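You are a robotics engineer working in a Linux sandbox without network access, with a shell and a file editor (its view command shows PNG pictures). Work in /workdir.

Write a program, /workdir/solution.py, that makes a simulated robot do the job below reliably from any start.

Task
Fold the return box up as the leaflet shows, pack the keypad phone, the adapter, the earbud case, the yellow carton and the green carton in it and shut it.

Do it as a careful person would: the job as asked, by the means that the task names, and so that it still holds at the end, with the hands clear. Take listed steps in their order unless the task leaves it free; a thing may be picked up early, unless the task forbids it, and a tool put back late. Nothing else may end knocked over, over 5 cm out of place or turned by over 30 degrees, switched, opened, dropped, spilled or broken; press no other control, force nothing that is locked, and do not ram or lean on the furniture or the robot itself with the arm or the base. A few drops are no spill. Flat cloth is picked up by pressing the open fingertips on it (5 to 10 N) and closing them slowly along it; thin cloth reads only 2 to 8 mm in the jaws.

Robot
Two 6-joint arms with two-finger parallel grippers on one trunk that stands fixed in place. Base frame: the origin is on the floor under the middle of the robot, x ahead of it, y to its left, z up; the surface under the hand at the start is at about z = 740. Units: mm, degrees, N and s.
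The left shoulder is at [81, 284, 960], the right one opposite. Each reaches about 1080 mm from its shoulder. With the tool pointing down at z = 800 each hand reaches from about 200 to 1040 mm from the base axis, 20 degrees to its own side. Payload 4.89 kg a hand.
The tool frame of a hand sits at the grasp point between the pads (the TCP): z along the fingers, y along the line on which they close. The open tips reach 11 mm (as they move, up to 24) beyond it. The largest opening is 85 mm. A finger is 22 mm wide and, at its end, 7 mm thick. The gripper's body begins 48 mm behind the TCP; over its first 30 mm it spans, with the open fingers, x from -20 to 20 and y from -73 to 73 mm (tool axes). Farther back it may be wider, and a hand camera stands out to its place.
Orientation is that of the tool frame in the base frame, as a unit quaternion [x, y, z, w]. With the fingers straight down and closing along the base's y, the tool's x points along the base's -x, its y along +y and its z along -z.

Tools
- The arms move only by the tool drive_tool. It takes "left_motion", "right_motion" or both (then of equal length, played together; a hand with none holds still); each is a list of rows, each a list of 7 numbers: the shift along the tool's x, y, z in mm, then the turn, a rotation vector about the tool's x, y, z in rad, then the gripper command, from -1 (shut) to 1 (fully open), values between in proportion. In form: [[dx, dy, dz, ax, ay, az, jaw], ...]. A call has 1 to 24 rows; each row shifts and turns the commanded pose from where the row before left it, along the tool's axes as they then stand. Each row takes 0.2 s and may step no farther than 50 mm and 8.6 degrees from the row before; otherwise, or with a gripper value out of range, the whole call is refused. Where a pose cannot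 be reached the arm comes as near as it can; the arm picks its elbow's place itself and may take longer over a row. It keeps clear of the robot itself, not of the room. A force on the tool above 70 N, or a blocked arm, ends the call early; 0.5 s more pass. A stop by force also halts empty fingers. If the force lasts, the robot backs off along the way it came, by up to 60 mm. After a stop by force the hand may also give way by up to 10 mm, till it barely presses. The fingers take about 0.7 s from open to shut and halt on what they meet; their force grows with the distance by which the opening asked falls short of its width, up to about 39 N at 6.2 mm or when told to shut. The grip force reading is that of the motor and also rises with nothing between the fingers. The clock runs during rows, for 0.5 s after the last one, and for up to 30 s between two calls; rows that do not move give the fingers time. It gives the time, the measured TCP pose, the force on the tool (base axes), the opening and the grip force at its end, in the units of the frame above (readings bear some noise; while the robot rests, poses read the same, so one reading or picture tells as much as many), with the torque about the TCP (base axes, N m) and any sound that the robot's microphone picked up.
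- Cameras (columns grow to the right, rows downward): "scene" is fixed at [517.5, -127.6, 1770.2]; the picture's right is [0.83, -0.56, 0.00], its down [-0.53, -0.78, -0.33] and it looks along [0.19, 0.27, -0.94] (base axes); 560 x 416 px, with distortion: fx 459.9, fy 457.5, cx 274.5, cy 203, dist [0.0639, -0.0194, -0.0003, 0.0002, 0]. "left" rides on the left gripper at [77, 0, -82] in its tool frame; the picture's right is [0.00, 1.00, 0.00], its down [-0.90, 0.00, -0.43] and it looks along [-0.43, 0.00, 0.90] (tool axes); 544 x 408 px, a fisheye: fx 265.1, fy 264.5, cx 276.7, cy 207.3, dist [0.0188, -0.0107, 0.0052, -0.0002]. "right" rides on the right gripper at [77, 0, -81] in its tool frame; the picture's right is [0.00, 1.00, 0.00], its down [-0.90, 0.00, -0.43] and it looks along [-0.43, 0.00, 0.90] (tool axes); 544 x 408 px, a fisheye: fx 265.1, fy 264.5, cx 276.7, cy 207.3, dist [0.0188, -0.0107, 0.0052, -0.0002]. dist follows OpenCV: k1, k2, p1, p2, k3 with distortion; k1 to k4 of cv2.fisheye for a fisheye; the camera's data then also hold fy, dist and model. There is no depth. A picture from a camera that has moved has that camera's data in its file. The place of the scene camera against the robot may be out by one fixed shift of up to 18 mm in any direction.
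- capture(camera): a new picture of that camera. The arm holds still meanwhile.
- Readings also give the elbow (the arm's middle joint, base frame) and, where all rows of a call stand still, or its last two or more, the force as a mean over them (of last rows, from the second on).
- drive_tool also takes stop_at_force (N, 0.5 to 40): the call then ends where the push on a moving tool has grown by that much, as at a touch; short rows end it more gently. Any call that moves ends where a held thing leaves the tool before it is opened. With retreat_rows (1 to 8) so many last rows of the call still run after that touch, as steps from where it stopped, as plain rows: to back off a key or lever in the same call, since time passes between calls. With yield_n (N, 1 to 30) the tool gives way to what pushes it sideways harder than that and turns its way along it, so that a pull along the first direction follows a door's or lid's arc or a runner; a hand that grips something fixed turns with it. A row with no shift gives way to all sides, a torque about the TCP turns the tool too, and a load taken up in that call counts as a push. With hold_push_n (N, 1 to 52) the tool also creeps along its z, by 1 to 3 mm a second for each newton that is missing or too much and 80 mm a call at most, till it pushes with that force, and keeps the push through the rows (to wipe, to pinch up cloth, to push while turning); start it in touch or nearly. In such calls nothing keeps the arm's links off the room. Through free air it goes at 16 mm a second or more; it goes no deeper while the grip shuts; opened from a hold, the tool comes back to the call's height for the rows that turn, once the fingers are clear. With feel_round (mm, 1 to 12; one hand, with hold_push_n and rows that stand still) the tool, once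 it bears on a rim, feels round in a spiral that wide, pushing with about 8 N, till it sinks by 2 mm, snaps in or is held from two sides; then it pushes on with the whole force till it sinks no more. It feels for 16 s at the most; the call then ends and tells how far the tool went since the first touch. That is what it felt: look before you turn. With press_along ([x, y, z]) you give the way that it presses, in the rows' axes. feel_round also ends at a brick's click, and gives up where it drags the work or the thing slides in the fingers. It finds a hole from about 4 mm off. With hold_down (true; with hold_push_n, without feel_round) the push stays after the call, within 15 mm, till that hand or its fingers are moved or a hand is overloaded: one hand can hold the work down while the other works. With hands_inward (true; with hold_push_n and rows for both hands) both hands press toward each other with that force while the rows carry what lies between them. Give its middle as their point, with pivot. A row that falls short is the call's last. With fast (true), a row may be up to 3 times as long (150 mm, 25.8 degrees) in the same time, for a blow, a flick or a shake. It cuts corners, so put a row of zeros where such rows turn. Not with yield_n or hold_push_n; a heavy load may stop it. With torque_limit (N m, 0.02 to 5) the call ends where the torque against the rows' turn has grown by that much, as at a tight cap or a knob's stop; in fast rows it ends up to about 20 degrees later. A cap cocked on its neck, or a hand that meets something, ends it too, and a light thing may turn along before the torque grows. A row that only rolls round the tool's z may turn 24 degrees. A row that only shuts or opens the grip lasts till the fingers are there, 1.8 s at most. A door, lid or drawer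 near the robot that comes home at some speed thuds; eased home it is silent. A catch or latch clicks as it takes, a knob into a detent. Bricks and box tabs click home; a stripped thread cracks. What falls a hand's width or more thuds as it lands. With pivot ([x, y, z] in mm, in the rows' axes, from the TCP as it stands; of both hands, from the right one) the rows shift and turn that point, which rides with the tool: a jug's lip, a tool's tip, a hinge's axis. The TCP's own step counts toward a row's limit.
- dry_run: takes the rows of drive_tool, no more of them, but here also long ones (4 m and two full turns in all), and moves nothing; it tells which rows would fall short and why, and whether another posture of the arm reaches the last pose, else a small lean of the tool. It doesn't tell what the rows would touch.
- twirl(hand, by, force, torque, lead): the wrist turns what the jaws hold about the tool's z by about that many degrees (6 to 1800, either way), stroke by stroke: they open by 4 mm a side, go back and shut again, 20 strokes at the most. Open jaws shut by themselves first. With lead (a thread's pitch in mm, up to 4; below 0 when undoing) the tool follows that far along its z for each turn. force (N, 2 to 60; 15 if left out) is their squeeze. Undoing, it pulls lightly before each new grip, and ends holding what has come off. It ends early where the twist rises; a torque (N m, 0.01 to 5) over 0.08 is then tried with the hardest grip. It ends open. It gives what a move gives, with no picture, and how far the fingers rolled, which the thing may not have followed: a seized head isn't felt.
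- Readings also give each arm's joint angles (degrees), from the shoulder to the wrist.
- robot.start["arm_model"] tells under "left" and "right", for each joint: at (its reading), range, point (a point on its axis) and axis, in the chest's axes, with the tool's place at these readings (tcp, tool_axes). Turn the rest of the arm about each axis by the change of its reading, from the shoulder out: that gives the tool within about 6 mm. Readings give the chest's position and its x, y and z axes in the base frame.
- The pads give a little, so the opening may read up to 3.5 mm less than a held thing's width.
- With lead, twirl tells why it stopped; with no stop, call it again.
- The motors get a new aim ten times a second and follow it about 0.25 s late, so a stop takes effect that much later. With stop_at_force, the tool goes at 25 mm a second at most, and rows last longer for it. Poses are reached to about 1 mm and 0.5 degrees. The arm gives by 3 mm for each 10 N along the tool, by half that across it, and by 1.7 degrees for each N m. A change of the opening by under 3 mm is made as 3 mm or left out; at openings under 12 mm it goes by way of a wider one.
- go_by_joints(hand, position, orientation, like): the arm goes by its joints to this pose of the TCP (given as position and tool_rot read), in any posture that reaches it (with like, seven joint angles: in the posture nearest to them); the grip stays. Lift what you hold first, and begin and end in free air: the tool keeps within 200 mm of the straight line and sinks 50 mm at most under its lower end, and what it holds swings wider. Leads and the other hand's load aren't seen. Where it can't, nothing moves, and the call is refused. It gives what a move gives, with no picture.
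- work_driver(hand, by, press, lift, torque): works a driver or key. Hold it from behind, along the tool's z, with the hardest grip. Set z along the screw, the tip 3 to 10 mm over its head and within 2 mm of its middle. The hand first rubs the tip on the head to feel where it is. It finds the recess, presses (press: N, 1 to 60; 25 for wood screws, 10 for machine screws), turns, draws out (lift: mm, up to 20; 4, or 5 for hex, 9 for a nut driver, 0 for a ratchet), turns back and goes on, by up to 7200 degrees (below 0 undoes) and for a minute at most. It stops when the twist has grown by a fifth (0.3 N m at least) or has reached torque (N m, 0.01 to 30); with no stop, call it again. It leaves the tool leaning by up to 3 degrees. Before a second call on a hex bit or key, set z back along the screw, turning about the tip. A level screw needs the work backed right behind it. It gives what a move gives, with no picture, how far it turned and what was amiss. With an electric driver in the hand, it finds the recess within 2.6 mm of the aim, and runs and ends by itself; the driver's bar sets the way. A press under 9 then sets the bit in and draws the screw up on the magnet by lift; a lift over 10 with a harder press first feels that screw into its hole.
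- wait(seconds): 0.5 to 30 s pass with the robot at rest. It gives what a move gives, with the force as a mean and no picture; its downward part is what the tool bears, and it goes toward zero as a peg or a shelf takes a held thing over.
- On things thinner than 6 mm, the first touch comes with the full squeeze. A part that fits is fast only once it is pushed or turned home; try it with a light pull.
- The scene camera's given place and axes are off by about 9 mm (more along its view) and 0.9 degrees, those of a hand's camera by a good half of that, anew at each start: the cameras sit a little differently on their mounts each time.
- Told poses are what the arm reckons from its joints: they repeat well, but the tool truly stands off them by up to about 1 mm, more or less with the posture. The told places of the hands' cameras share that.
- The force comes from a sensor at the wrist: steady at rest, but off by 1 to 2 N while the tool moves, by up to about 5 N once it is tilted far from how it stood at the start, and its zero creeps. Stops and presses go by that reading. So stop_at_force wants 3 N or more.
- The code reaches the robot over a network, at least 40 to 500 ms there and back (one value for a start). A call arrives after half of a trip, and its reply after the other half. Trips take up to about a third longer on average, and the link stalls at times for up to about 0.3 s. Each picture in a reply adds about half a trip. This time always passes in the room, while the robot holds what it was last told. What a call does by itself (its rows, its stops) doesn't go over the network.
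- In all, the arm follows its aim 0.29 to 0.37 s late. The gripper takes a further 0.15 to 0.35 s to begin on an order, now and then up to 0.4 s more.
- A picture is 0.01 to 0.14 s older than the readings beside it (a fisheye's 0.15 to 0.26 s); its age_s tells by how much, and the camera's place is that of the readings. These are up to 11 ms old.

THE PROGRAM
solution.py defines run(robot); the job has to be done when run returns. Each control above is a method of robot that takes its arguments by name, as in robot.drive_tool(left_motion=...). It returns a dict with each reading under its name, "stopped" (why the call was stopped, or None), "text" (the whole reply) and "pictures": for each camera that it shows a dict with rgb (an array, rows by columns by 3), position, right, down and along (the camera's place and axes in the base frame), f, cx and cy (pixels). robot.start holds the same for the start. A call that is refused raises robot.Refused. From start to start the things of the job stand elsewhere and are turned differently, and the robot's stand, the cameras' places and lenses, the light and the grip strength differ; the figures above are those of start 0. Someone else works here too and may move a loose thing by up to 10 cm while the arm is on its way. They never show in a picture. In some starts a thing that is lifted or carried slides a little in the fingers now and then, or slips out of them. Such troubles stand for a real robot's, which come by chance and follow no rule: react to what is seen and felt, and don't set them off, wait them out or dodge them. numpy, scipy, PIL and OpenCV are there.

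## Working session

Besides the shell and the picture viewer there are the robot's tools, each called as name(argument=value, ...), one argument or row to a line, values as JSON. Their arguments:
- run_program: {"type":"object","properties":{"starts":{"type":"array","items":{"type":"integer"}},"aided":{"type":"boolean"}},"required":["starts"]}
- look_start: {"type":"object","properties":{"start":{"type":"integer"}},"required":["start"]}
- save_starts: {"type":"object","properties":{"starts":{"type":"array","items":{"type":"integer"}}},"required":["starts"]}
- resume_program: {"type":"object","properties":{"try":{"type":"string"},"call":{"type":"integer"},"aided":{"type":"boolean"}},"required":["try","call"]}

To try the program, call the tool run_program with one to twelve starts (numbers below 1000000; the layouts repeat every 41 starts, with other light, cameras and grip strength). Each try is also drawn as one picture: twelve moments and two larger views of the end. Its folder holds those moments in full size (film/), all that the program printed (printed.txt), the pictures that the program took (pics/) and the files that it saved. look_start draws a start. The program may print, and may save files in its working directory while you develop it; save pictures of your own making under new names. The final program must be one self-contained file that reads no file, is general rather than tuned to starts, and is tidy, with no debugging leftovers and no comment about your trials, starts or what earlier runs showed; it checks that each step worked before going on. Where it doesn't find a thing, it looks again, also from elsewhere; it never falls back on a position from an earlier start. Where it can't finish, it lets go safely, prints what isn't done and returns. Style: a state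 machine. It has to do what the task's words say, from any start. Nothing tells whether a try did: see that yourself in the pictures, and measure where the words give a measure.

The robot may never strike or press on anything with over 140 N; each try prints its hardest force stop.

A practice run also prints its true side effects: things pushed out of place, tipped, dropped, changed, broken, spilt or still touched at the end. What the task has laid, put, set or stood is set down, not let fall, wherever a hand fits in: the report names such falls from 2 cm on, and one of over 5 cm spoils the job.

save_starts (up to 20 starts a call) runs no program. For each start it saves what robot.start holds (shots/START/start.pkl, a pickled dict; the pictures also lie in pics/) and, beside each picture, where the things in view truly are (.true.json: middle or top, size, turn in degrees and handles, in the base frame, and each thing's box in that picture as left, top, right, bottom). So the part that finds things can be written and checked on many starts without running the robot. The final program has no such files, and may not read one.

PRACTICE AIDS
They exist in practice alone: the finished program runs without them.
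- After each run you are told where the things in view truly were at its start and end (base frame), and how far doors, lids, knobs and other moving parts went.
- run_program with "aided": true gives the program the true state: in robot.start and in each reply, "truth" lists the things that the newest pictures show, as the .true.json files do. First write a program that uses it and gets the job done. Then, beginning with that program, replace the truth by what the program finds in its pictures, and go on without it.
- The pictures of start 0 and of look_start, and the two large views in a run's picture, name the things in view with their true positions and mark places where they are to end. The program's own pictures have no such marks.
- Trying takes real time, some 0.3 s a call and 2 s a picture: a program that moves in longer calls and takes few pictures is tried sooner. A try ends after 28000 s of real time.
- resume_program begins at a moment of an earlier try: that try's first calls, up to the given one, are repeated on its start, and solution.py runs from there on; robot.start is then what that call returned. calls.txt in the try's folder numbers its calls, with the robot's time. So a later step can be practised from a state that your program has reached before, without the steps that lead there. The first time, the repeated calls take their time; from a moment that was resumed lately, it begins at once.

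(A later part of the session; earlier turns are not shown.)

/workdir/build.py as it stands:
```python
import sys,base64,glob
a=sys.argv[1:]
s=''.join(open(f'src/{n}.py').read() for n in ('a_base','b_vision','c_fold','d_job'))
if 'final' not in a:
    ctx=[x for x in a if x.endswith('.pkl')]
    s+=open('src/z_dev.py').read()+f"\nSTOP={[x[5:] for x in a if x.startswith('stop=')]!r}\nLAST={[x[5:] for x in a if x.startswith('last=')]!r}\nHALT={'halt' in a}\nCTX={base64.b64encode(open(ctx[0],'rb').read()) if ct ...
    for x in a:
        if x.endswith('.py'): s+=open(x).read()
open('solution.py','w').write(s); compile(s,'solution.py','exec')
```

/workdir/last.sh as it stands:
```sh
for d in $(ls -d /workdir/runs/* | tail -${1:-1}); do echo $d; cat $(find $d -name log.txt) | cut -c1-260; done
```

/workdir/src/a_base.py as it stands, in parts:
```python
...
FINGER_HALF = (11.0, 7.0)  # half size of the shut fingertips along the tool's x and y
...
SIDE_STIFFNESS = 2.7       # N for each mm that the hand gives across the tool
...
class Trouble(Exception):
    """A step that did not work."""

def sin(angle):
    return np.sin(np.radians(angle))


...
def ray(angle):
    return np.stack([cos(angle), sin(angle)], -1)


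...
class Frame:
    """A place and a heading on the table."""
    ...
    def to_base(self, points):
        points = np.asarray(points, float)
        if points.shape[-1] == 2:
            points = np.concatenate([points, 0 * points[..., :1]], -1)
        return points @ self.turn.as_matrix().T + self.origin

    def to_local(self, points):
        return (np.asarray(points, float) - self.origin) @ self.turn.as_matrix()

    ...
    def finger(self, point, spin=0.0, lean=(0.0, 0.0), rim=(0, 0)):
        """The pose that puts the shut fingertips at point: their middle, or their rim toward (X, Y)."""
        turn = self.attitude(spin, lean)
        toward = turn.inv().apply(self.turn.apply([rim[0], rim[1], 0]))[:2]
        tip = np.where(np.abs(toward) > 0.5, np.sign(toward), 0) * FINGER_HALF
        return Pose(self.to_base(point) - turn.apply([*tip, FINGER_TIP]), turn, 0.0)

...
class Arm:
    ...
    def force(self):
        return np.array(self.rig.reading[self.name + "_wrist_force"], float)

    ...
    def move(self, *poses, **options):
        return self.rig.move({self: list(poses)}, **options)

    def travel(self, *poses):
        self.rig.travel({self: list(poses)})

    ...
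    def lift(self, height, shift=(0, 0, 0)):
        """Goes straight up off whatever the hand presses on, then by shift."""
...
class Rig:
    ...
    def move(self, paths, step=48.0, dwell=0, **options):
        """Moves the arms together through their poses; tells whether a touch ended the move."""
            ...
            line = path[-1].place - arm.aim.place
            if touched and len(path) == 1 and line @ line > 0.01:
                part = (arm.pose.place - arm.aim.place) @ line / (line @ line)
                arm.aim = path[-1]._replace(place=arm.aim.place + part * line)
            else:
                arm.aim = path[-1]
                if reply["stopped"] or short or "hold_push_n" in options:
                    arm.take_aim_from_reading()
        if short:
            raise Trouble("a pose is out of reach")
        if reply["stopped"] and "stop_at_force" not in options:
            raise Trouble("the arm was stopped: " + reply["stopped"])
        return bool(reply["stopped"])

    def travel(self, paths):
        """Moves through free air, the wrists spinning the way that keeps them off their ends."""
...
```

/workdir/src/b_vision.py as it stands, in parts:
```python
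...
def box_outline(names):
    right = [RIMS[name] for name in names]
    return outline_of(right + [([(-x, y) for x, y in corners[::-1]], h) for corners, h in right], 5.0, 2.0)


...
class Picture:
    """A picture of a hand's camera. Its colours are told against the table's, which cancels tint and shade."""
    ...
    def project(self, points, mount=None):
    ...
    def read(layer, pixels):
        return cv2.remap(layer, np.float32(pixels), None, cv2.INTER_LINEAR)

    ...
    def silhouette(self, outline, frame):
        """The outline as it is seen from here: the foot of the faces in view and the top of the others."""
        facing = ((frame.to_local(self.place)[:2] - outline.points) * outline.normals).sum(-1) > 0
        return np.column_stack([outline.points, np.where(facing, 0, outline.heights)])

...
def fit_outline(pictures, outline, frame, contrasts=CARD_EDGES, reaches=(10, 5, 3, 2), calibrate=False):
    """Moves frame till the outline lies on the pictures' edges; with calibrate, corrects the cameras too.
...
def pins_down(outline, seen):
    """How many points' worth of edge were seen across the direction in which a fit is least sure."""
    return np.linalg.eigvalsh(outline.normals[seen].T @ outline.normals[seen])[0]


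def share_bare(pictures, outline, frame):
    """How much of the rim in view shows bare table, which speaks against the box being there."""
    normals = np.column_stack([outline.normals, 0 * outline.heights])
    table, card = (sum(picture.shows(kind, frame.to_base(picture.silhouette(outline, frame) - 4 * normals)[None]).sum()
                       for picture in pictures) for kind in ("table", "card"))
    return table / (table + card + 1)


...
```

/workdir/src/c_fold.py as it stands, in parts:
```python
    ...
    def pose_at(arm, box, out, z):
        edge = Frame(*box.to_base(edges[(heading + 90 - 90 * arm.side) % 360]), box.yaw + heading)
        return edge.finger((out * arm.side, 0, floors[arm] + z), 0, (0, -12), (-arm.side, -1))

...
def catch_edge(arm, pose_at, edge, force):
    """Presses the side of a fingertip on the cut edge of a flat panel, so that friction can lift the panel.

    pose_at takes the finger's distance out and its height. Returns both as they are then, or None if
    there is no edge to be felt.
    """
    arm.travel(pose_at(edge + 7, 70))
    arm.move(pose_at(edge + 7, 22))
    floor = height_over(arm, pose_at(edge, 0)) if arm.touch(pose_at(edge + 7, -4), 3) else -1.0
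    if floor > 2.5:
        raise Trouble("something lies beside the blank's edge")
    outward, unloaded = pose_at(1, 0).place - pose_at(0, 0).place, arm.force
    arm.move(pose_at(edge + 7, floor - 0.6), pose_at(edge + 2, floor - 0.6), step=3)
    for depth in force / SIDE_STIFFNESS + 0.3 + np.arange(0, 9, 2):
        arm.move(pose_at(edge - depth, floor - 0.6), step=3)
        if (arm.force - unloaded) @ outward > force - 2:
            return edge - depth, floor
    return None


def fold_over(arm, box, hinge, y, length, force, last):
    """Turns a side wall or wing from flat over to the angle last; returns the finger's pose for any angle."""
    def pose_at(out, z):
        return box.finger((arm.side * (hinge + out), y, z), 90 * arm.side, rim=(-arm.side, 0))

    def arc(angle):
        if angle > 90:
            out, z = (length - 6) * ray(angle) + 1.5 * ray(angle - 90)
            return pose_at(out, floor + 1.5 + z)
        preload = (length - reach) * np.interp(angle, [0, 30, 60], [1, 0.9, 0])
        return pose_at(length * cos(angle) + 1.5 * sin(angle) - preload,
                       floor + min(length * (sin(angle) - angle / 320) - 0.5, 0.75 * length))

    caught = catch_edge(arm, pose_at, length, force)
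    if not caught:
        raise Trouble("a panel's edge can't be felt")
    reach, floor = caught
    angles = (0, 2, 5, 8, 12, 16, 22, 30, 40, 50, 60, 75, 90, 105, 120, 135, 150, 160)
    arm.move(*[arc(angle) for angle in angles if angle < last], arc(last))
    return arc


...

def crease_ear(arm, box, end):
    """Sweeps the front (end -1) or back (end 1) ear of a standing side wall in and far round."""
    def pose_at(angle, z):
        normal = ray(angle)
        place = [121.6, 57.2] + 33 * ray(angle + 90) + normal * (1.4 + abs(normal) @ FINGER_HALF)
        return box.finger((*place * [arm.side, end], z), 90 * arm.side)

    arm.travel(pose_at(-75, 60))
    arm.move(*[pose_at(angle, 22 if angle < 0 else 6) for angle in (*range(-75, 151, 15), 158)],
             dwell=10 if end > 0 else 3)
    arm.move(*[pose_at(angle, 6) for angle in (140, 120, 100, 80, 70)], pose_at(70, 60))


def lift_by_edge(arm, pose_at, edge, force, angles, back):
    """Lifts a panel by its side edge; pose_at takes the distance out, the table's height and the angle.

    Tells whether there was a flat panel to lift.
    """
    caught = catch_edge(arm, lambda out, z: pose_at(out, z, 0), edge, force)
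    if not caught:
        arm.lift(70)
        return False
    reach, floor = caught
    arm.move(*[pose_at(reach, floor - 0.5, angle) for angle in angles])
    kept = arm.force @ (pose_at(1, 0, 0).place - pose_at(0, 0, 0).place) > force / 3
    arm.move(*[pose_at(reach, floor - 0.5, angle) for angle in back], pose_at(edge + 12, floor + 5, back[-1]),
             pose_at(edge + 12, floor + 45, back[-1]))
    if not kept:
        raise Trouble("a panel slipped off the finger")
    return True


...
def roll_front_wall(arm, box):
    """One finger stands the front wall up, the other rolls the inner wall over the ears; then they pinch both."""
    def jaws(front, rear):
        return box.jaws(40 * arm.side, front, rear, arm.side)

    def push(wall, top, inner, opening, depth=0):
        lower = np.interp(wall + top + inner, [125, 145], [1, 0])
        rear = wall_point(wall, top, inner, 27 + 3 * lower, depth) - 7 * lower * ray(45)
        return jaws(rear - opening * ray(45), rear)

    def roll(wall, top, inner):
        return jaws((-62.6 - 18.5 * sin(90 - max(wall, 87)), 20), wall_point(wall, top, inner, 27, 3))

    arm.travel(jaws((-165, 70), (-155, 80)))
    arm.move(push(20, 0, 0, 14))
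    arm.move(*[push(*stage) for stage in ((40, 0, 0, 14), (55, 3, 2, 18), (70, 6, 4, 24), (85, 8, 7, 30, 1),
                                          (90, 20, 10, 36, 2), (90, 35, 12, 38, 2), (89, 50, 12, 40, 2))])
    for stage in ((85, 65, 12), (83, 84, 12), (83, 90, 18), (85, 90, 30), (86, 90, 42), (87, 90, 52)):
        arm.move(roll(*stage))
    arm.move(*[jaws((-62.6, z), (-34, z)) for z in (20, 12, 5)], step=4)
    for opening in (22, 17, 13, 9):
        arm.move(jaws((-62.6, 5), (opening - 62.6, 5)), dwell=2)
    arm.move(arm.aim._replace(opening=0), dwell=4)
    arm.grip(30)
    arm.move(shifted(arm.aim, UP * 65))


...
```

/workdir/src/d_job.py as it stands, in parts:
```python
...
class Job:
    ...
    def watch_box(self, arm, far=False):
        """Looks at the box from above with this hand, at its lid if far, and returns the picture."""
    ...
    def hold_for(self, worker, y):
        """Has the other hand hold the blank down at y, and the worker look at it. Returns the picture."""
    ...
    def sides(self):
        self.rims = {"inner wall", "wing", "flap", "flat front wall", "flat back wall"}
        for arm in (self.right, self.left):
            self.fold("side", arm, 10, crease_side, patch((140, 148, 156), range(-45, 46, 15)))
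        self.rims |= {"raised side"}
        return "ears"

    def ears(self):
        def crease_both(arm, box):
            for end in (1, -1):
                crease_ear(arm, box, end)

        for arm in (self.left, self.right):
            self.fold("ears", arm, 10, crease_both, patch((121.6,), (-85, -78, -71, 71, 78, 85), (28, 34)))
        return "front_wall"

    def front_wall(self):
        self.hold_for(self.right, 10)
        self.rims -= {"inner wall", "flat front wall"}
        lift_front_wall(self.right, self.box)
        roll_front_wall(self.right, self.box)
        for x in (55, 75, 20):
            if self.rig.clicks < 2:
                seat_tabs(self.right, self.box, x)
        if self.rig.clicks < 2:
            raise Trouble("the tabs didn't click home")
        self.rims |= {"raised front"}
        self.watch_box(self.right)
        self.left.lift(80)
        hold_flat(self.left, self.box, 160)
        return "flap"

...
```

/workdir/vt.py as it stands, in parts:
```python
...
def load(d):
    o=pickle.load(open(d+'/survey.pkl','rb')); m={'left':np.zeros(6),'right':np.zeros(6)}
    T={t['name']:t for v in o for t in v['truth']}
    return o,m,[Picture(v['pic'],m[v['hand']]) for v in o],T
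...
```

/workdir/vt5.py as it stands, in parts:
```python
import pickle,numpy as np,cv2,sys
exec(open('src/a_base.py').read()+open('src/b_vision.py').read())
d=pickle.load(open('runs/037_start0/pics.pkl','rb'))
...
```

```bash
cd /workdir && cat > show.py <<'E'
import pickle,sys,glob
exec(''.join(open(f'src/{n}.py').read() for n in ('a_base','b_vision','c_fold','d_job')))
np.set_printoptions(precision=2,suppress=True,linewidth=200)
def loadp(d):
    if not d.startswith('runs'): d=glob.glob(f'runs/{d}*')[0]
    D=pickle.load(open(d+'/pics.pkl','rb')); return D
def pic(D,k):
    p=D['pics'][k]; P=Picture(p['pic'],D['mounts'][p['hand']]); P.meta=p; return P
def draw(P,pts=(),S=1.3,rims=True):
    im=cv2.resize(P.rgb[...,::-1].astype(np.uint8),None,fx=S,fy=S,interpolation=cv2.INTER_CUBIC)
    p=P.meta
    if p['box']:
        F=Frame(*p['box'])
        if rims and p['rims']:
            O=box_outline(sorted(p['rims'])); G,seen=fit_outline([P],O,F)
            print('pins %.1f bare %.2f seen %.2f'%(pins_down(O,seen),share_bare([P],O,G),seen.mean()),F.to_local(G.origin)[:2],G.yaw-F.yaw); F=G
            for q,s in zip(P.project(F.to_base(P.silhouette(O,F))),seen): cv2.circle(im,tuple(((q+.5)*S).astype(int)),1,(0,255,0) if s else (0,0,255),-1)
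        for a in pts:
            for q in P.project(F.to_base(a.reshape(-1,3))): cv2.circle(im,tuple(((q+.5)*S).astype(int)),1,(255,0,0),-1)
    return im[::-1,::-1]
def sheet(ims,c=2):
    while len(ims)%c: ims.append(0*ims[0])
    cv2.imwrite('v/a.png',np.vstack([np.hstack(ims[i:i+c]) for i in range(0,len(ims),c)]))
if __name__=='__main__':
    D=loadp(sys.argv[1]); sheet([draw(pic(D,int(k))) for k in sys.argv[2:]])
E
python show.py 041 5 6
```

```text
pins 59.8 bare 0.00 seen 0.59 [0.19 0.17] 0.03577471212088312
pins 60.0 bare 0.00 seen 0.60 [0.68 0.51] 0.09398625850602116
```

View /workdir/v/a.png

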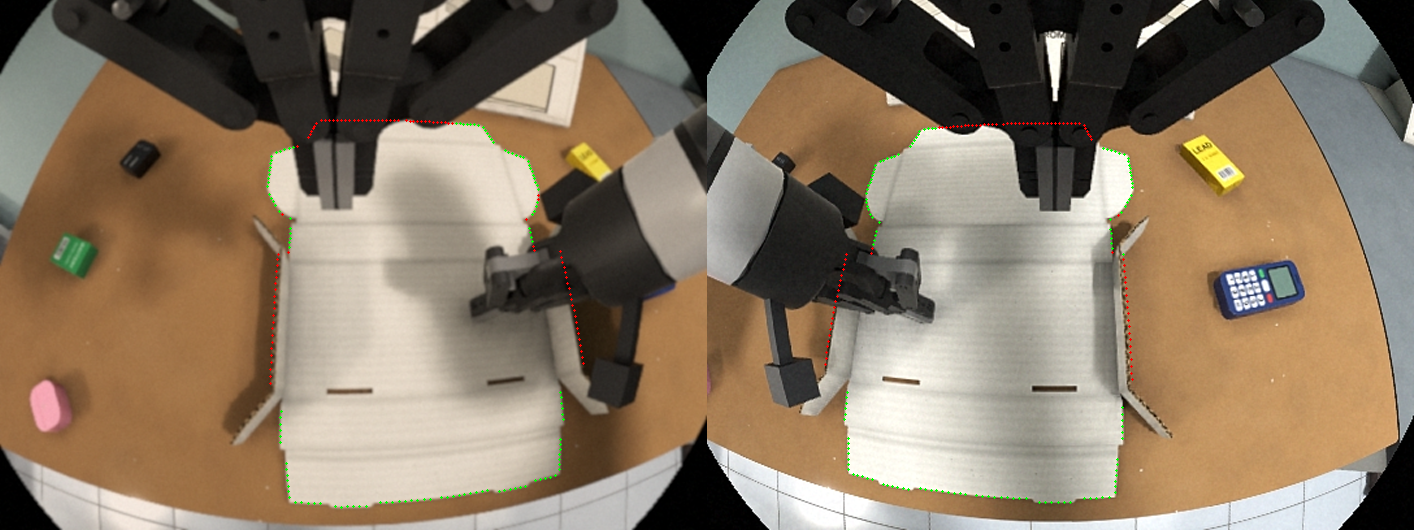

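```bash
cd /workdir && python - <<'E'
p='src/a_base.py'; s=open(p).read()
s=s.replace('''def sin(angle):''','''class Slip(Trouble):
    """What was between the fingers has left them."""


def sin(angle):''')
s=s.replace('''        if short:
            raise Trouble("a pose is out of reach")
''','''        if short:
            raise Trouble("a pose is out of reach")
        if "left the tool" in (reply["stopped"] or ""):
            raise Slip("something slipped out of the fingers")
''')
open(p,'w').write(s)
p='src/c_fold.py'; s=open(p).read()
s=s.replace('''    caught = catch_edge(arm, pose_at, length, force)
    if not caught:
        raise Trouble("a panel's edge can't be felt")
    reach, floor = caught
''','''    reach, floor, _ = catch_edge(arm, pose_at, length, force)
''')
s=s.replace('''    pose_at takes the finger's distance out and its height. Returns both as they are then, or None if
    there is no edge to be felt.
''','''    pose_at takes the finger's distance out and its height. Returns both as they are then, and whether
    the edge was felt.
''')
s=s.replace('''            return edge - depth, floor
    return None
''','''            return edge - depth, floor, True
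    return edge - force / SIDE_STIFFNESS, floor, False
''')
s=s.replace('''    caught = catch_edge(arm, lambda out, z: pose_at(out, z, 0), edge, force)
    if not caught:
        arm.lift(70)
        return False
    reach, floor = caught
''','''    reach, floor, felt = catch_edge(arm, lambda out, z: pose_at(out, z, 0), edge, force)
    if not felt:
        arm.move(pose_at(edge + 12, floor, 0), pose_at(edge + 12, floor + 70, 0))
        return False
''')
s=s.replace('''        arm.move(roll(*stage))
''','''        try:
            arm.move(roll(*stage))
        except Slip:
            arm.move(roll(*stage))
''')
open(p,'w').write(s)
p='src/d_job.py'; s=open(p).read()
a=s.index("    def ears(self):"); b=s.index("    def front_wall(self):")
s=s[:a]+'''    def ears(self):
        for arm in (self.left, self.right):
            if ("ears", arm.side) not in self.done:
                self.hold_for(arm, 10)
                for end in (1, -1):
                    crease_ear(arm, self.box, end)
                self.watch_box(arm)
                self.done.add(("ears", arm.side))
        return "front_wall"

'''+s[b:]
s=s.replace('''        self.rims |= {"raised side"}
        return "ears"''','''        return "ears"''')
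s=s.replace('self.rims |= {"raised front"}','self.rims |= {"raised front", "raised side"}')
open(p,'w').write(s)
import pickle
c=pickle.load(open('runs/041_start0/ctx_108.pkl','rb')); c['rims']-={'raised side'}; pickle.dump(c,open('runs/041_start0/ctx_108.pkl','wb'))
E
python build.py halt runs/041_start0/ctx_108.pkl
```

```text
(no output)
```

resume_program(
  try="runs/041_start0",
  call=108,
  aided=true,
)

```text
start 0: the program ran to its end; ended at 303 s after 51 calls; force stops 1, the hardest at 71 N; side effects: return box is still touched; return box roll is still touched; return box inner is still touched; picture: runs/042_start0/film.png
truly, at the start (base frame, mm): return box middle [745.0, 21.0, 741.0], turned -62.0 degrees; keypad phone middle [725.0, -237.0, 748.0], turned -172.0 degrees; return box inside top [747.0, 22.0, 743.0], turned -62.0 degrees; adapter middle [917.0, 323.0, 749.0], turned 62.0 degrees; earbud case middle [616.0, 369.0, 749.0], turned 32.0 degrees; yellow carton middle [919.0, -208.0, 749.0], turned -59.0 degrees; green carton middle [785.0, 379.0, 748.0], turned 162.0 degrees; return box right front ear middle [740.0, -143.0, 741.0], turned to 0.0 degrees (shut 90.0, open 0.0); return box inner wall middle [632.0, -40.0, 741.0], turned to -0.0 degrees (shut 90.0, open 0.0); return box wall top middle [653.0, -29.0, 741.0], turned to -0.0 degrees (shut 90.0, open 0.0); return box front wall middle [674.0, -18.0, 741.0], turned to -0.0 degrees (shut 90.0, open 0.0); return box right side middle [813.0, -104.0, 741.0], turned to 0.0 degrees (shut 90.0, open 0.0); return box left back ear middle [748.0, 184.0, 741.0], turned to 0.0 degrees (shut 90.0, open 0.0); return box left lid wing middle [823.0, 213.0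, 741.0], turned to 0.0 degrees (shut 90.0, open 0.0); return box left side middle [677.0, 146.0, 741.0], turned to 0.0 degrees (shut 90.0, open 0.0); return box left front ear middle [605.0, 106.0, 741.0], turned to 0.0 degrees (shut 90.0, open 0.0)
truly, at the end (base frame, mm): return box middle [732.0, 2.0, 741.0], turned -81.0 degrees; keypad phone middle [744.0, -270.0, 748.0], turned -172.0 degrees; return box inside top [734.0, 2.0, 743.0], turned -81.0 degrees; adapter middle [917.0, 323.0, 749.0], turned 62.0 degrees; earbud case middle [616.0, 369.0, 749.0], turned 32.0 degrees; yellow carton middle [898.0, -249.0, 749.0], turned -59.0 degrees; green carton middle [785.0, 379.0, 748.0], turned 162.0 degrees; return box inner wall middle [704.0, -3.0, 787.0], turned to 9.6 degrees (shut 90.0, open 0.0); return box wall top middle [681.0, -6.0, 783.0], turned to 65.9 degrees (shut 90.0, open 0.0); return box front wall middle [675.0, -7.0, 762.0], turned to 97.4 degrees (shut 90.0, open 0.0); return box left back ear middle [773.0, 112.0, 766.0], turned to 90.0 degrees (shut 90.0, open 0.0); return box left front ear middle [678.0, 104.0, 765.0], turned to 138.8 degrees (shut 90.0, open 0.0); return box left side middle [713.0, 126.0, 762.0], turned to 77.4 degrees (shut 90.0, open 0.0); return box right front ear middle [711.0, -112.0, 765.0], turned to 138.4 degrees (shut 90.0, open 0.0); return box back wall middle [813.0, 14.0, 742.0], turned to 0.2 degrees (shut 90.0, open 0.0); return box right side middle [751.0, -123.0, 762.0], turned to 77.7 degrees (shut 90.0, open 0.0)
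truly, parts that move: return box right front ear turns from 90 (shut) to 0 (open) degrees: 0 at the start, -78.1 to 138.8 on the way, 138.4 at the end; return box inner wall turns from 90 (shut) to 0 (open) degrees: -0 at the start, -0 to 13.5 on the way, 9.6 at the end; return box wall top turns from 90 (shut) to 0 (open) degrees: -0 at the start, -0 to 65.9 on the way, 65.9 at the end; return box front wall turns from 90 (shut) to 0 (open) degrees: -0 at the start, -0 to 100.4 on the way, 97.4 at the end; return box right side turns from 90 (shut) to 0 (open) degrees: 0 at the start, 0 to 160.5 on the way, 77.7 at the end; return box left back ear turns from 90 (shut) to 0 (open) degrees: 0 at the start, -77 to 159.1 on the way, 90 at the end; return box left lid wing turns from 90 (shut) to 0 (open) degrees: 0 at the start, 0 to 0.1 on the way, 0.1 at the end; return box left side turns from 90 (shut) to 0 (open) degrees: 0 at the start, 0 to 160.3 on the way, 77.4 at the end
```

```bash
cd /workdir && bash last.sh
```

```text
/workdir/runs/042_start0
=== ears after call 108 [0] box [715.1 2.1 740.0 -90.2]
109 [198] watch_box  l[-70.1 9.5 204.1] F[-0.0 0.1 -0.7] w0  
111 [198] look left0 
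112 [203] crease_ear  l[-156.1 55.0 84.0] F[0.3 -0.2 0.1] w0  LBE=-39 LS=91
113 [209] crease_ear  l[-95.9 31.9 29.8] F[0.4 0.5 -0.5] w0  LBE=159 LFE=-39 LS=87
114 [210] crease_ear  l[-95.9 31.9 29.8] F[0.4 0.4 -0.4] w0  
115 [213] crease_ear  l[-94.5 79.7 83.9] F[-0.4 -0.2 -0.5] w0  LBE=90
116 [214] crease_ear  l[-156.8 -55.4 84.4] F[0.3 -0.1 -0.2] w0  
117 [219] crease_ear  l[-95.5 -32.1 30.0] F[0.4 -0.3 -0.3] w0  LFE=158
118 [222] crease_ear  l[-94.5 -79.5 83.7] F[0.1 0.3 -0.7] w0  LFE=84 LS=85
119 [225] watch_box  l[-69.9 10.1 203.5] F[-0.5 -0.3 -0.4] w0  
121 [225] look left1 
122 [228] bear_on  l[-53.2 9.3 115.5] F[-1.2 -0.3 1.0] w0  
123 [229] bear_on  l[-53.1 10.0 49.0] F[-1.1 -0.1 0.9] w0  
124 [232] bear_on  l[-53.1 9.9 27.3] F[-0.8 0.1 1.5] w0 stopped in row 
125 [234] hold_down  l[-53.4 10.1 25.5] F[-5.5 -13.0 39.6] w0  
126 [235] lift  r[54.1 8.5 86.0] F[0.3 -0.9 -0.1] w0  
127 [237] watch_box  r[70.5 9.8 204.7] F[0.4 0.0 0.1] w0  
129 [237] look right2 
130 [242] crease_ear  r[156.7 55.9 84.2] F[0.0 0.0 1.6] w0  
131 [248] crease_ear  r[95.3 31.6 30.6] F[-0.7 0.9 0.4] w0  RBE=154 RS=86
132 [249] crease_ear  r[95.3 31.6 30.6] F[-0.5 0.8 0.4] w0  
133 [251] crease_ear  r[94.2 79.3 83.9] F[0.3 0.3 -0.5] w0  RBE=87
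134 [253] crease_ear  r[156.2 -55.4 84.1] F[-0.1 0.2 0.7] w0  
135 [258] crease_ear  r[92.0 -36.5 30.9] F[-6.3 -15.6 5.7] w0  RFE=94 RS=92 box[0.3 18.5]9.0
136 [260] crease_ear  r[94.2 -79.7 83.8] F[-0.0 -0.2 0.1] w0  RFE=51 box[0.3 18.5]9.0
137 [264] watch_box  r[68.8 10.0 203.9] F[0.2 -0.5 0.7] w0   box[0.3 18.5]9.0
138 [264] look   box[0.3 18.5]9.0
139 [264] look right3  box[0.3 18.5]9.0
=== front_wall after call 138 [264] box [734.5 1.7 740.0 -80.8]
140 [267] watch_box  r[70.0 9.4 203.5] F[0.3 -0.5 0.6] w0  
142 [267] look right4 
143 [272] catch_edge  r[134.8 -136.3 93.4] F[-0.1 0.8 0.6] w0  
144 [273] catch_edge  r[134.6 -136.2 45.8] F[-0.1 -0.2 0.7] w0  
145 [275] catch_edge  r[134.1 -136.1 23.5] F[0.2 -0.1 0.6] w0 stopped in row 
146 [277] catch_edge  r[129.9 -135.8 23.3] F[1.6 -0.3 2.1] w0  
147 [278] catch_edge  r[128.1 -136.3 23.4] F[13.2 -1.8 4.2] w0  
148 [282] lift_by_edge  r[127.2 -66.7 94.6] F[11.6 -3.3 5.4] w0  FW=82 IW=4 LFE=88 RFE=86 RS=67 WT=6
149 [284] lift_by_edge  r[140.0 -109.1 124.5] F[0.3 0.2 0.0] w0  FW=38 IW=1 LFE=84 RFE=64 RS=72 WT=1
150 [286] roll_front_wall  r[40.5 -177.0 91.8] F[0.1 -1.5 1.5] w14  
151 [288] roll_front_wall  r[40.6 -160.6 33.6] F[0.6 -2.0 1.1] w14  
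152 [290] roll_front_wall  r[40.3 -61.7 64.8] F[2.9 -4.2 6.9] w40  FW=100 IW=13 LFE=136 LS=72 RFE=128 RS=69 WT=28
153 [292] roll_front_wall  r[40.0 -62.4 56.7] F[0.6 -1.0 10.8] w47  WT=34
154 [294] roll_front_wall  r[40.0 -58.6 56.8] F[1.2 0.0 12.7] w40  LFE=130 RFE=130 RS=72 WT=52
155 [295] roll_front_wall  r[40.0 -55.9 60.0] F[3.0 -0.6 19.7] w37  LFE=133 RFE=133 WT=55 box[-0.8 -2.0]-0.2
156 [297] roll_front_wall  r[39.9 -52.6 64.3] F[2.9 -1.8 28.5] w34  LFE=135 LS=74 RFE=135 RS=74 WT=57 box[-0.8 -2.0]-0.2
157 [298] roll_front_wall  r[40.0 -48.9 67.1] F[2.2 0.6 36.3] w30  LFE=137 RFE=137 WT=59 box[-0.8 -2.0]-0.2
158 [300] roll_front_wall  r[39.9 -45.0 68.8] F[2.3 7.2 41.6] w26  FW=98 LFE=139 LS=77 RFE=139 RS=77 WT=61 box[-0.8 -2.0]-0.2
159 [302] roll_front_wall  r[39.8 -38.2 69.3] F[1.1 -3.0 8.3] w28 stops so far: 1, the hardest at 71 N | stopped in row 6 (right hand): the force on the tool passed its limit at 71 N (the readings are from after the stop); the commanded pose is now the measure
!!! the arm was stopped: stopped in row 6 (right hand): the force on the tool passed its limit at 71 N (the readings are from after the stop); the commanded pose is now the measured one
END 302.5 FW=98 IW=10 LBE=90 LFE=139 LS=77 RBE=87 RFE=139 RS=77 WT=66
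```

```bash
cd /workdir && grep -n -A22 "def .*ear" prim.py | head -70; cat geo.py | head -40; python show.py 042 1 2 3
```

```text
30:def ear(b,sx,sy,top=158,z=12,dwell=0):
31-    h=HAND[sx]
32-    def Q(a,z,r=33):
33-        t=rad(a); d=np.array([-sx*np.sin(t),sy*np.cos(t)]); n=np.array([sx*np.cos(t),sy*np.sin(t)])
34-        c=np.array([sx*122.5,sy*57.2])+r*d+n*(1.4+11*abs(n[0])+7*abs(n[1]))
35-        return b.P((c[0],c[1],z),y=(0,-sx,0),tip=(0,0,24),jaw=-1)
36-    b.go('ear above',**{h:[Q(-45,55),Q(-45,z+10)]})
37-    b.go('ear',**{h:[Q(a,z+10*(a<0)) for a in list(range(-30,top-5,15))+[top]]},hold=dwell)
38-    b.go('rel',**{h:[Q(a,z) for a in (140,120,100,80,70)]+[Q(70,55)]})
39-def catch(b,h,Q,edge,want=7):
40-    """Q(u,z): pose with finger face at u along outward direction; returns edge position and table height"""
41-    b.go('above',**{h:[Q(edge+7,70),Q(edge+7,6)]})
42-    b.go('touch',**{h:Q(edge+7,-8)},stop_at_force=3)
43-    o=Q(0,0)[0]; u=Q(1,0)[0]-o
44-    z0=(b.meas(h)[0]-o)[2]
45-    f0=np.array(b.last[h+'_wrist_force'])
46-    c=edge-want/2.7-.3
47-    b.go('in',**{h:[Q(edge+7,z0-.6),Q(edge+2,z0-.6),Q(c,z0-.6)]},step=3)
48-    for i in range(4):
49-        f=(np.array(b.last[h+'_wrist_force'])-f0)@u
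50-        if f>want-2: break
51-        c-=2; b.go('in',**{h:Q(c,z0-.6)})
52-    return (b.meas(h)[0]-o)@u,z0,c
--
179:def ear(b,sx,sy,top=158,z=14,dwell=0):
180-    h=HAND[sx]
181-    def Q(a,z,r=33):
182-        t=rad(a); d=np.array([-sx*np.sin(t),sy*np.cos(t)]); n=np.array([sx*np.cos(t),sy*np.sin(t)])
183-        c=np.array([sx*121.6,sy*57.2])+r*d+n*(1.4+11*abs(n[0])+7*abs(n[1]))
184-        return b.P((c[0],c[1],z),y=(0,-sx,0),tip=(0,0,24),jaw=-1)
185-    b.go('ear above',**{h:[Q(-75,55),Q(-75,22)]})
186-    b.go('ear',**{h:[Q(a,22 if a<0 else z) for a in list(range(-60,top-5,15))+[top]]},hold=dwell)
187-    b.go('rel',**{h:[Q(a,z) for a in (140,120,100,80,70)]+[Q(70,55)]})
188-def roll(b,x=40,sx=1,d=27):
189-    h=HAND[sx]; T=lambda lo,up:two(b,h,x*sx,lo,up)
190-    e=np.array([1,1])/2**.5
191-    def face(a,w,i,op,push=0):
192-        up=chain3(a,w,i,d+np.interp(a+w+i,[125,145],[3,0]),push)-e*np.interp(a+w+i,[125,145],[7,0])
193-        return T(up-op*e,up)
194-    b.go('pre',**{h:[T((-165,70),(-155,80)),face(20,0,0,14)]})
195-    b.go('push',**{h:[face(*a) for a in ((40,0,0,14),(55,3,2,18),(70,6,4,24),(85,8,7,30,1),(90,20,10,36,2),(90,35,12,38,2),(90,50,12,40,2))]})
196-    def fold(a,w,i,push,zl=18):
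197-        return T((-62.1-(zl-1.5)*np.tan(rad(90-a))-.5,zl),chain3(a,w,i,d,push))
198-    for a in ((87,65,12,3),(85,80,12,3),(86,84,14,3),(87,86,22,3),(87,88,35,3),(88,88,50,3),(88,90,65,3),(89,90,80,3),(90,90,90,1)):
199-        b.go(f'fold{a}',**{h:fold(*a)})
200-    b.cap('scene'); b.cap(h)
201-    b.go('pinch',**{h:b.cmd[h]+(-1,)})
import json,glob,os,numpy as np,collections
acc=collections.defaultdict(list)
for s in sorted(int(x) for x in os.listdir('shots')):
    T={}
    for c in ['scene','left','right']:
        for t in json.load(open(f'shots/{s}/pics/000_{c}.true.json'))['things']: T[t['name']]=t
    b=T['return box']; a=np.radians(b['yaw']); R=np.array([[np.cos(a),-np.sin(a),0],[np.sin(a),np.cos(a),0],[0,0,1]])
    c=np.array(b['centre']); c[2]=740
    for n,t in T.items():
        if n.startswith('return box ') :
            for k in ['centre','pivot','top']:
                if k in t: acc[n,k].append(R.T@(np.array(t[k])-c))
            if 'handles' in t: acc[n,'handle'].append(R.T@(np.array(t['handles'][0])-c))
            if 'axis' in t: acc[n,'axis'].append(R.T@np.array(t['axis']))
            if 'shut_open' in t: acc[n,'so'].append(t['shut_open']+[t['now']])
    if s in (0,1):
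        for c in ['scene','left','right']:
            d=json.load(open(f'shots/{s}/pics/000_{c}.true.json')); print({k:v for k,v in d.items() if k!='things'})
for k in sorted(acc): print(k,np.round(np.mean(acc[k],0),1),np.round(np.std(acc[k],0),1),len(acc[k]))
pins 61.4 bare 0.00 seen 0.74 [-0.11  0.37] -0.009032656043899578
pins 58.9 bare 0.00 seen 0.72 [0.94 0.77] 0.12932820010708213
pins 48.1 bare 0.00 seen 0.63 [-0.42 18.07] 9.237800560299547
```

View /workdir/v/a.png

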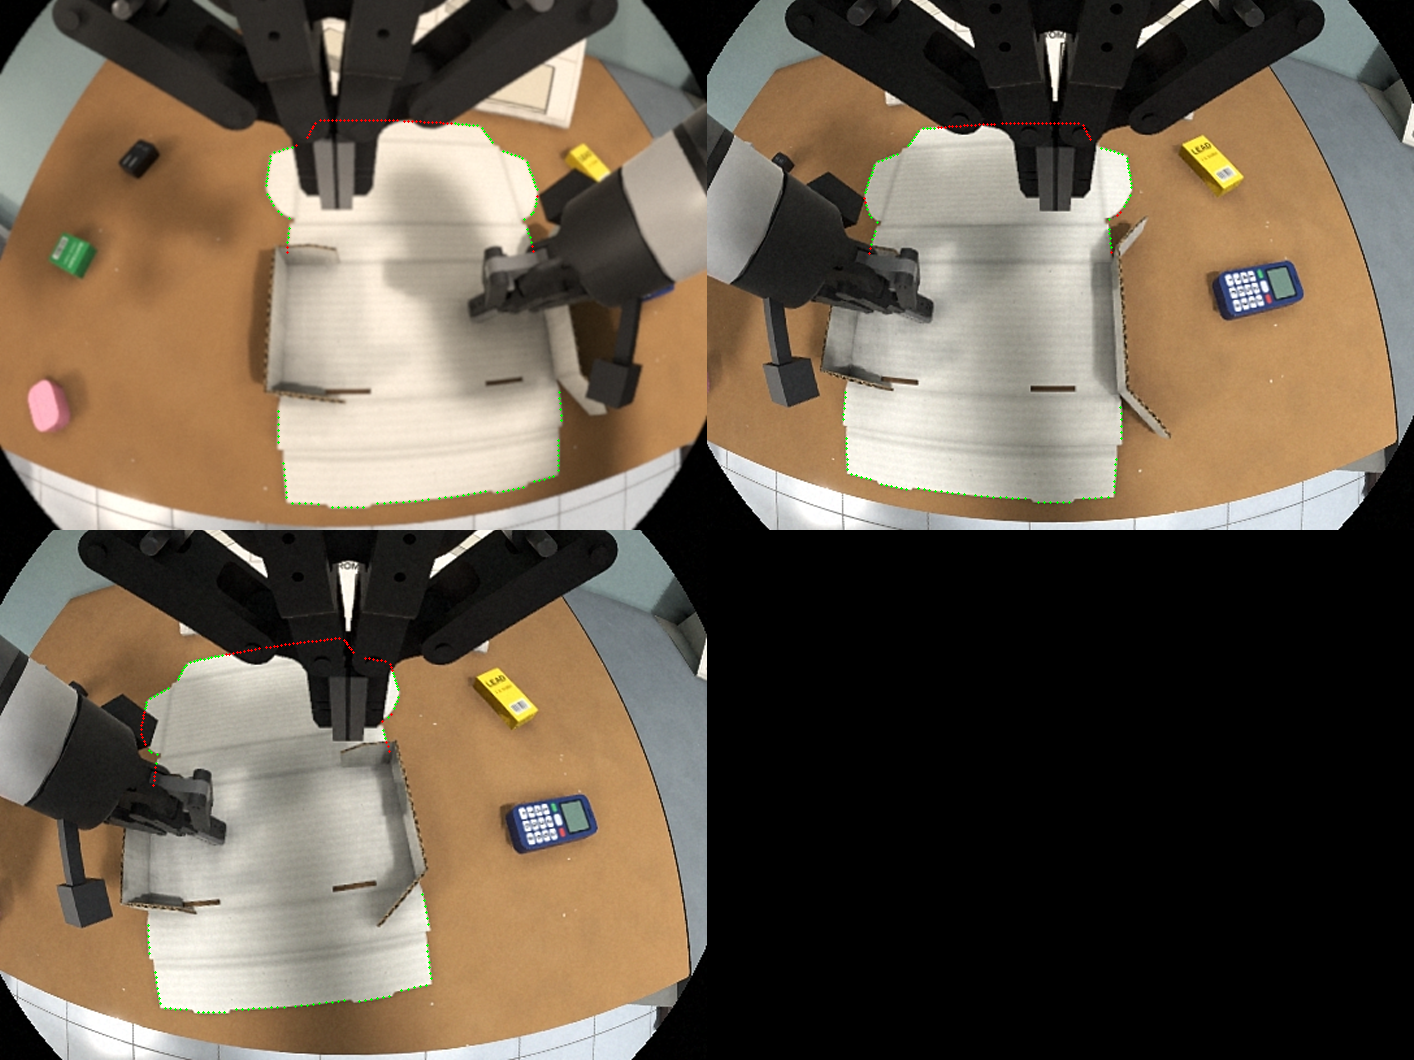

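```bash
cd /workdir && cat > e2.py <<'E'
from show import *
D=loadp('042'); P=pic(D,2)
# rectify on plane tool x=11
a=P.axes; y=a[0]; z=-0.43*a[1]+0.9*a[2]; z/=np.linalg.norm(z); x=np.cross(y,z); tcp=P.place-77*x+81*z
S=8
Y,Z=np.meshgrid(np.arange(-50,50,1/S),np.arange(-40,30,1/S))
im=P.read(P.rgb,P.project(tcp+11*x+Y[...,None]*y+Z[...,None]*z))
im=np.clip(im*1.6,0,255).astype(np.uint8)[...,::-1].copy()
for v in range(-40,31,10): cv2.line(im,(0,(v+40)*S),(30,(v+40)*S),(0,0,255)); cv2.putText(im,str(v),(32,(v+40)*S+4),0,.4,(0,0,255))
for v in range(-50,51,10): cv2.line(im,((v+50)*S,0),((v+50)*S,im.shape[0]),(255,0,0))
cv2.imwrite('v/a.png',im)
E
python e2.py
```

```text
(no output)
```

View /workdir/v/a.png

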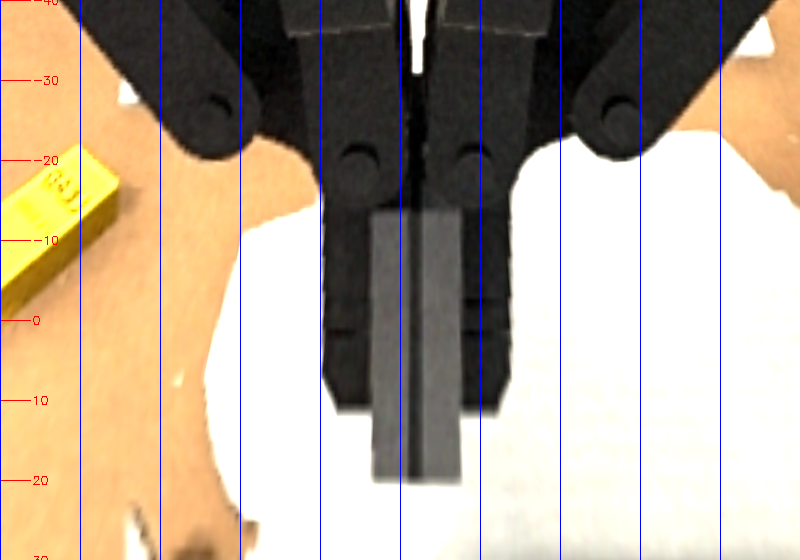

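```bash
cd /workdir && python - <<'E'
p='src/c_fold.py'; s=open(p).read()
a=s.index("def crease_ear"); b=s.index("def lift_by_edge")
s=s[:a]+'''def crease_ear(arm, box, end):
    """Sweeps the front (end -1) or back (end 1) ear of a standing side wall in and far round.

    The finger rises and draws outward on the way, which keeps the ear's tip up out of the tab's slot.
    """
    def pose_at(angle, above=0):
        normal = ray(angle)
        radius, z, lean = (np.interp(angle, [45, 110, 140], values) for values in ([37, 27, 33], [6, 16, 6], [8, 8, 0]))
        place = [121.6, 57.2] + radius * ray(angle + 90) + normal * (1.4 + abs(normal) @ FINGER_HALF)
        return box.finger((*place * [arm.side, end], z + above), 90 * arm.side, (lean * arm.side, 0))

    arm.travel(pose_at(-75, 55))
    arm.move(pose_at(-75, 10), *[pose_at(angle) for angle in range(-75, 46, 15)])
    if arm.move(*[pose_at(angle) for angle in (60, 75, 90, 105, 120, 135)], stop_at_force=10):
        arm.move(pose_at(60), pose_at(30))
        raise Trouble("an ear caught on something")
    arm.move(pose_at(150), pose_at(158), dwell=10 if end > 0 else 5)
    arm.move(*[pose_at(angle) for angle in (140, 120, 100, 80, 60)], pose_at(60, 55))


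'''+s[b:]
s=s.replace('''        except Slip:
            arm.move(roll(*stage))
''','''        except Slip:
            arm.move(roll(*stage))
        if arm.force[2] > 18:
            raise Trouble("the inner wall doesn't go down")
''')
open(p,'w').write(s)
p='src/d_job.py'; s=open(p).read()
s=s.replace('''                    crease_ear(arm, self.box, end)
                self.watch_box(arm)
''','''                    crease_ear(arm, self.box, end)
''')
open(p,'w').write(s)
E
python build.py halt runs/041_start0/ctx_108.pkl
```

```text
(no output)
```

resume_program(
  try="runs/041_start0",
  call=108,
  aided=true,
)

```text
start 0: the program ran to its end; ended at 366 s after 82 calls; force stops 0; side effects: return box lid is still touched; picture: runs/043_start0/film.png
truly, at the start (base frame, mm): return box middle [745.0, 21.0, 741.0], turned -62.0 degrees; keypad phone middle [725.0, -237.0, 748.0], turned -172.0 degrees; return box inside top [747.0, 22.0, 743.0], turned -62.0 degrees; adapter middle [917.0, 323.0, 749.0], turned 62.0 degrees; earbud case middle [616.0, 369.0, 749.0], turned 32.0 degrees; yellow carton middle [919.0, -208.0, 749.0], turned -59.0 degrees; green carton middle [785.0, 379.0, 748.0], turned 162.0 degrees; return box right front ear middle [740.0, -143.0, 741.0], turned to 0.0 degrees (shut 90.0, open 0.0); return box inner wall middle [632.0, -40.0, 741.0], turned to -0.0 degrees (shut 90.0, open 0.0); return box wall top middle [653.0, -29.0, 741.0], turned to -0.0 degrees (shut 90.0, open 0.0); return box front wall middle [674.0, -18.0, 741.0], turned to -0.0 degrees (shut 90.0, open 0.0); return box right side middle [813.0, -104.0, 741.0], turned to 0.0 degrees (shut 90.0, open 0.0); return box left back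 ear middle [748.0, 184.0, 741.0], turned to 0.0 degrees (shut 90.0, open 0.0); return box left lid wing middle [823.0, 213.0, 741.0], turned to 0.0 degrees (shut 90.0, open 0.0); return box left side middle [677.0, 146.0, 741.0], turned to 0.0 degrees (shut 90.0, open 0.0); return box left front ear middle [605.0, 106.0, 741.0], turned to 0.0 degrees (shut 90.0, open 0.0)
truly, at the end (base frame, mm): return box middle [720.0, 0.0, 742.0], turned -90.0 degrees; keypad phone middle [744.0, -270.0, 748.0], turned -172.0 degrees; return box inside top [722.0, 0.0, 743.0], turned -90.0 degrees; adapter middle [917.0, 323.0, 749.0], turned 62.0 degrees; earbud case middle [616.0, 369.0, 749.0], turned 32.0 degrees; yellow carton middle [898.0, -249.0, 749.0], turned -59.0 degrees; green carton middle [785.0, 379.0, 748.0], turned 162.0 degrees; return box lid middle [877.0, -1.0, 741.0], turned to 0.1 degrees (shut 90.0, open 0.0); return box left lid wing middle [881.0, 131.0, 742.0], turned to 0.5 degrees (shut 90.0, open 0.0); return box lid flap middle [949.0, -1.0, 741.0], turned to 0.3 degrees (shut 90.0, open 0.0); return box back wall middle [801.0, 0.0, 741.0], turned to -0.1 degrees (shut 90.0, open 0.0); return box right lid wing middle [879.0, -133.0, 741.0], turned to 0.1 degrees (shut 90.0, open 0.0); return box left back ear middle [779.0, 98.0, 762.0], turned to 88.4 degrees (shut 90.0, open 0.0); return box leaflet middle [1097.0, -48.0, 873.0], turned -96.0 degrees; return box left side middle [721.0, 122.0, 762.0], turned to 90.5 degrees (shut 90.0, open 0.0); return box right back ear middle [778.0, -98.0, 762.0], turned to 85.9 degrees (shut 90.0, open 0.0)
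truly, parts that move: return box right front ear turns from 90 (shut) to 0 (open) degrees: 0 at the start, -40.7 to 154.2 on the way, 89.5 at the end; return box inner wall turns from 90 (shut) to 0 (open) degrees: -0 at the start, -0 to 109.5 on the way, 96.9 at the end; return box wall top turns from 90 (shut) to 0 (open) degrees: -0 at the start, -0 to 98.3 on the way, 82 at the end; return box front wall turns from 90 (shut) to 0 (open) degrees: -0 at the start, -0 to 93.3 on the way, 89.3 at the end; return box right side turns from 90 (shut) to 0 (open) degrees: 0 at the start, 0 to 91.9 on the way, 90.5 at the end; return box left back ear turns from 90 (shut) to 0 (open) degrees: 0 at the start, -39.1 to 159.3 on the way, 88.4 at the end; return box left lid wing turns from 90 (shut) to 0 (open) degrees: 0 at the start, 0 to 0.5 on the way, 0.5 at the end; return box left side turns from 90 (shut) to 0 (open) degrees: 0 at the start, 0 to 91 on the way, 90.5 at the end
```

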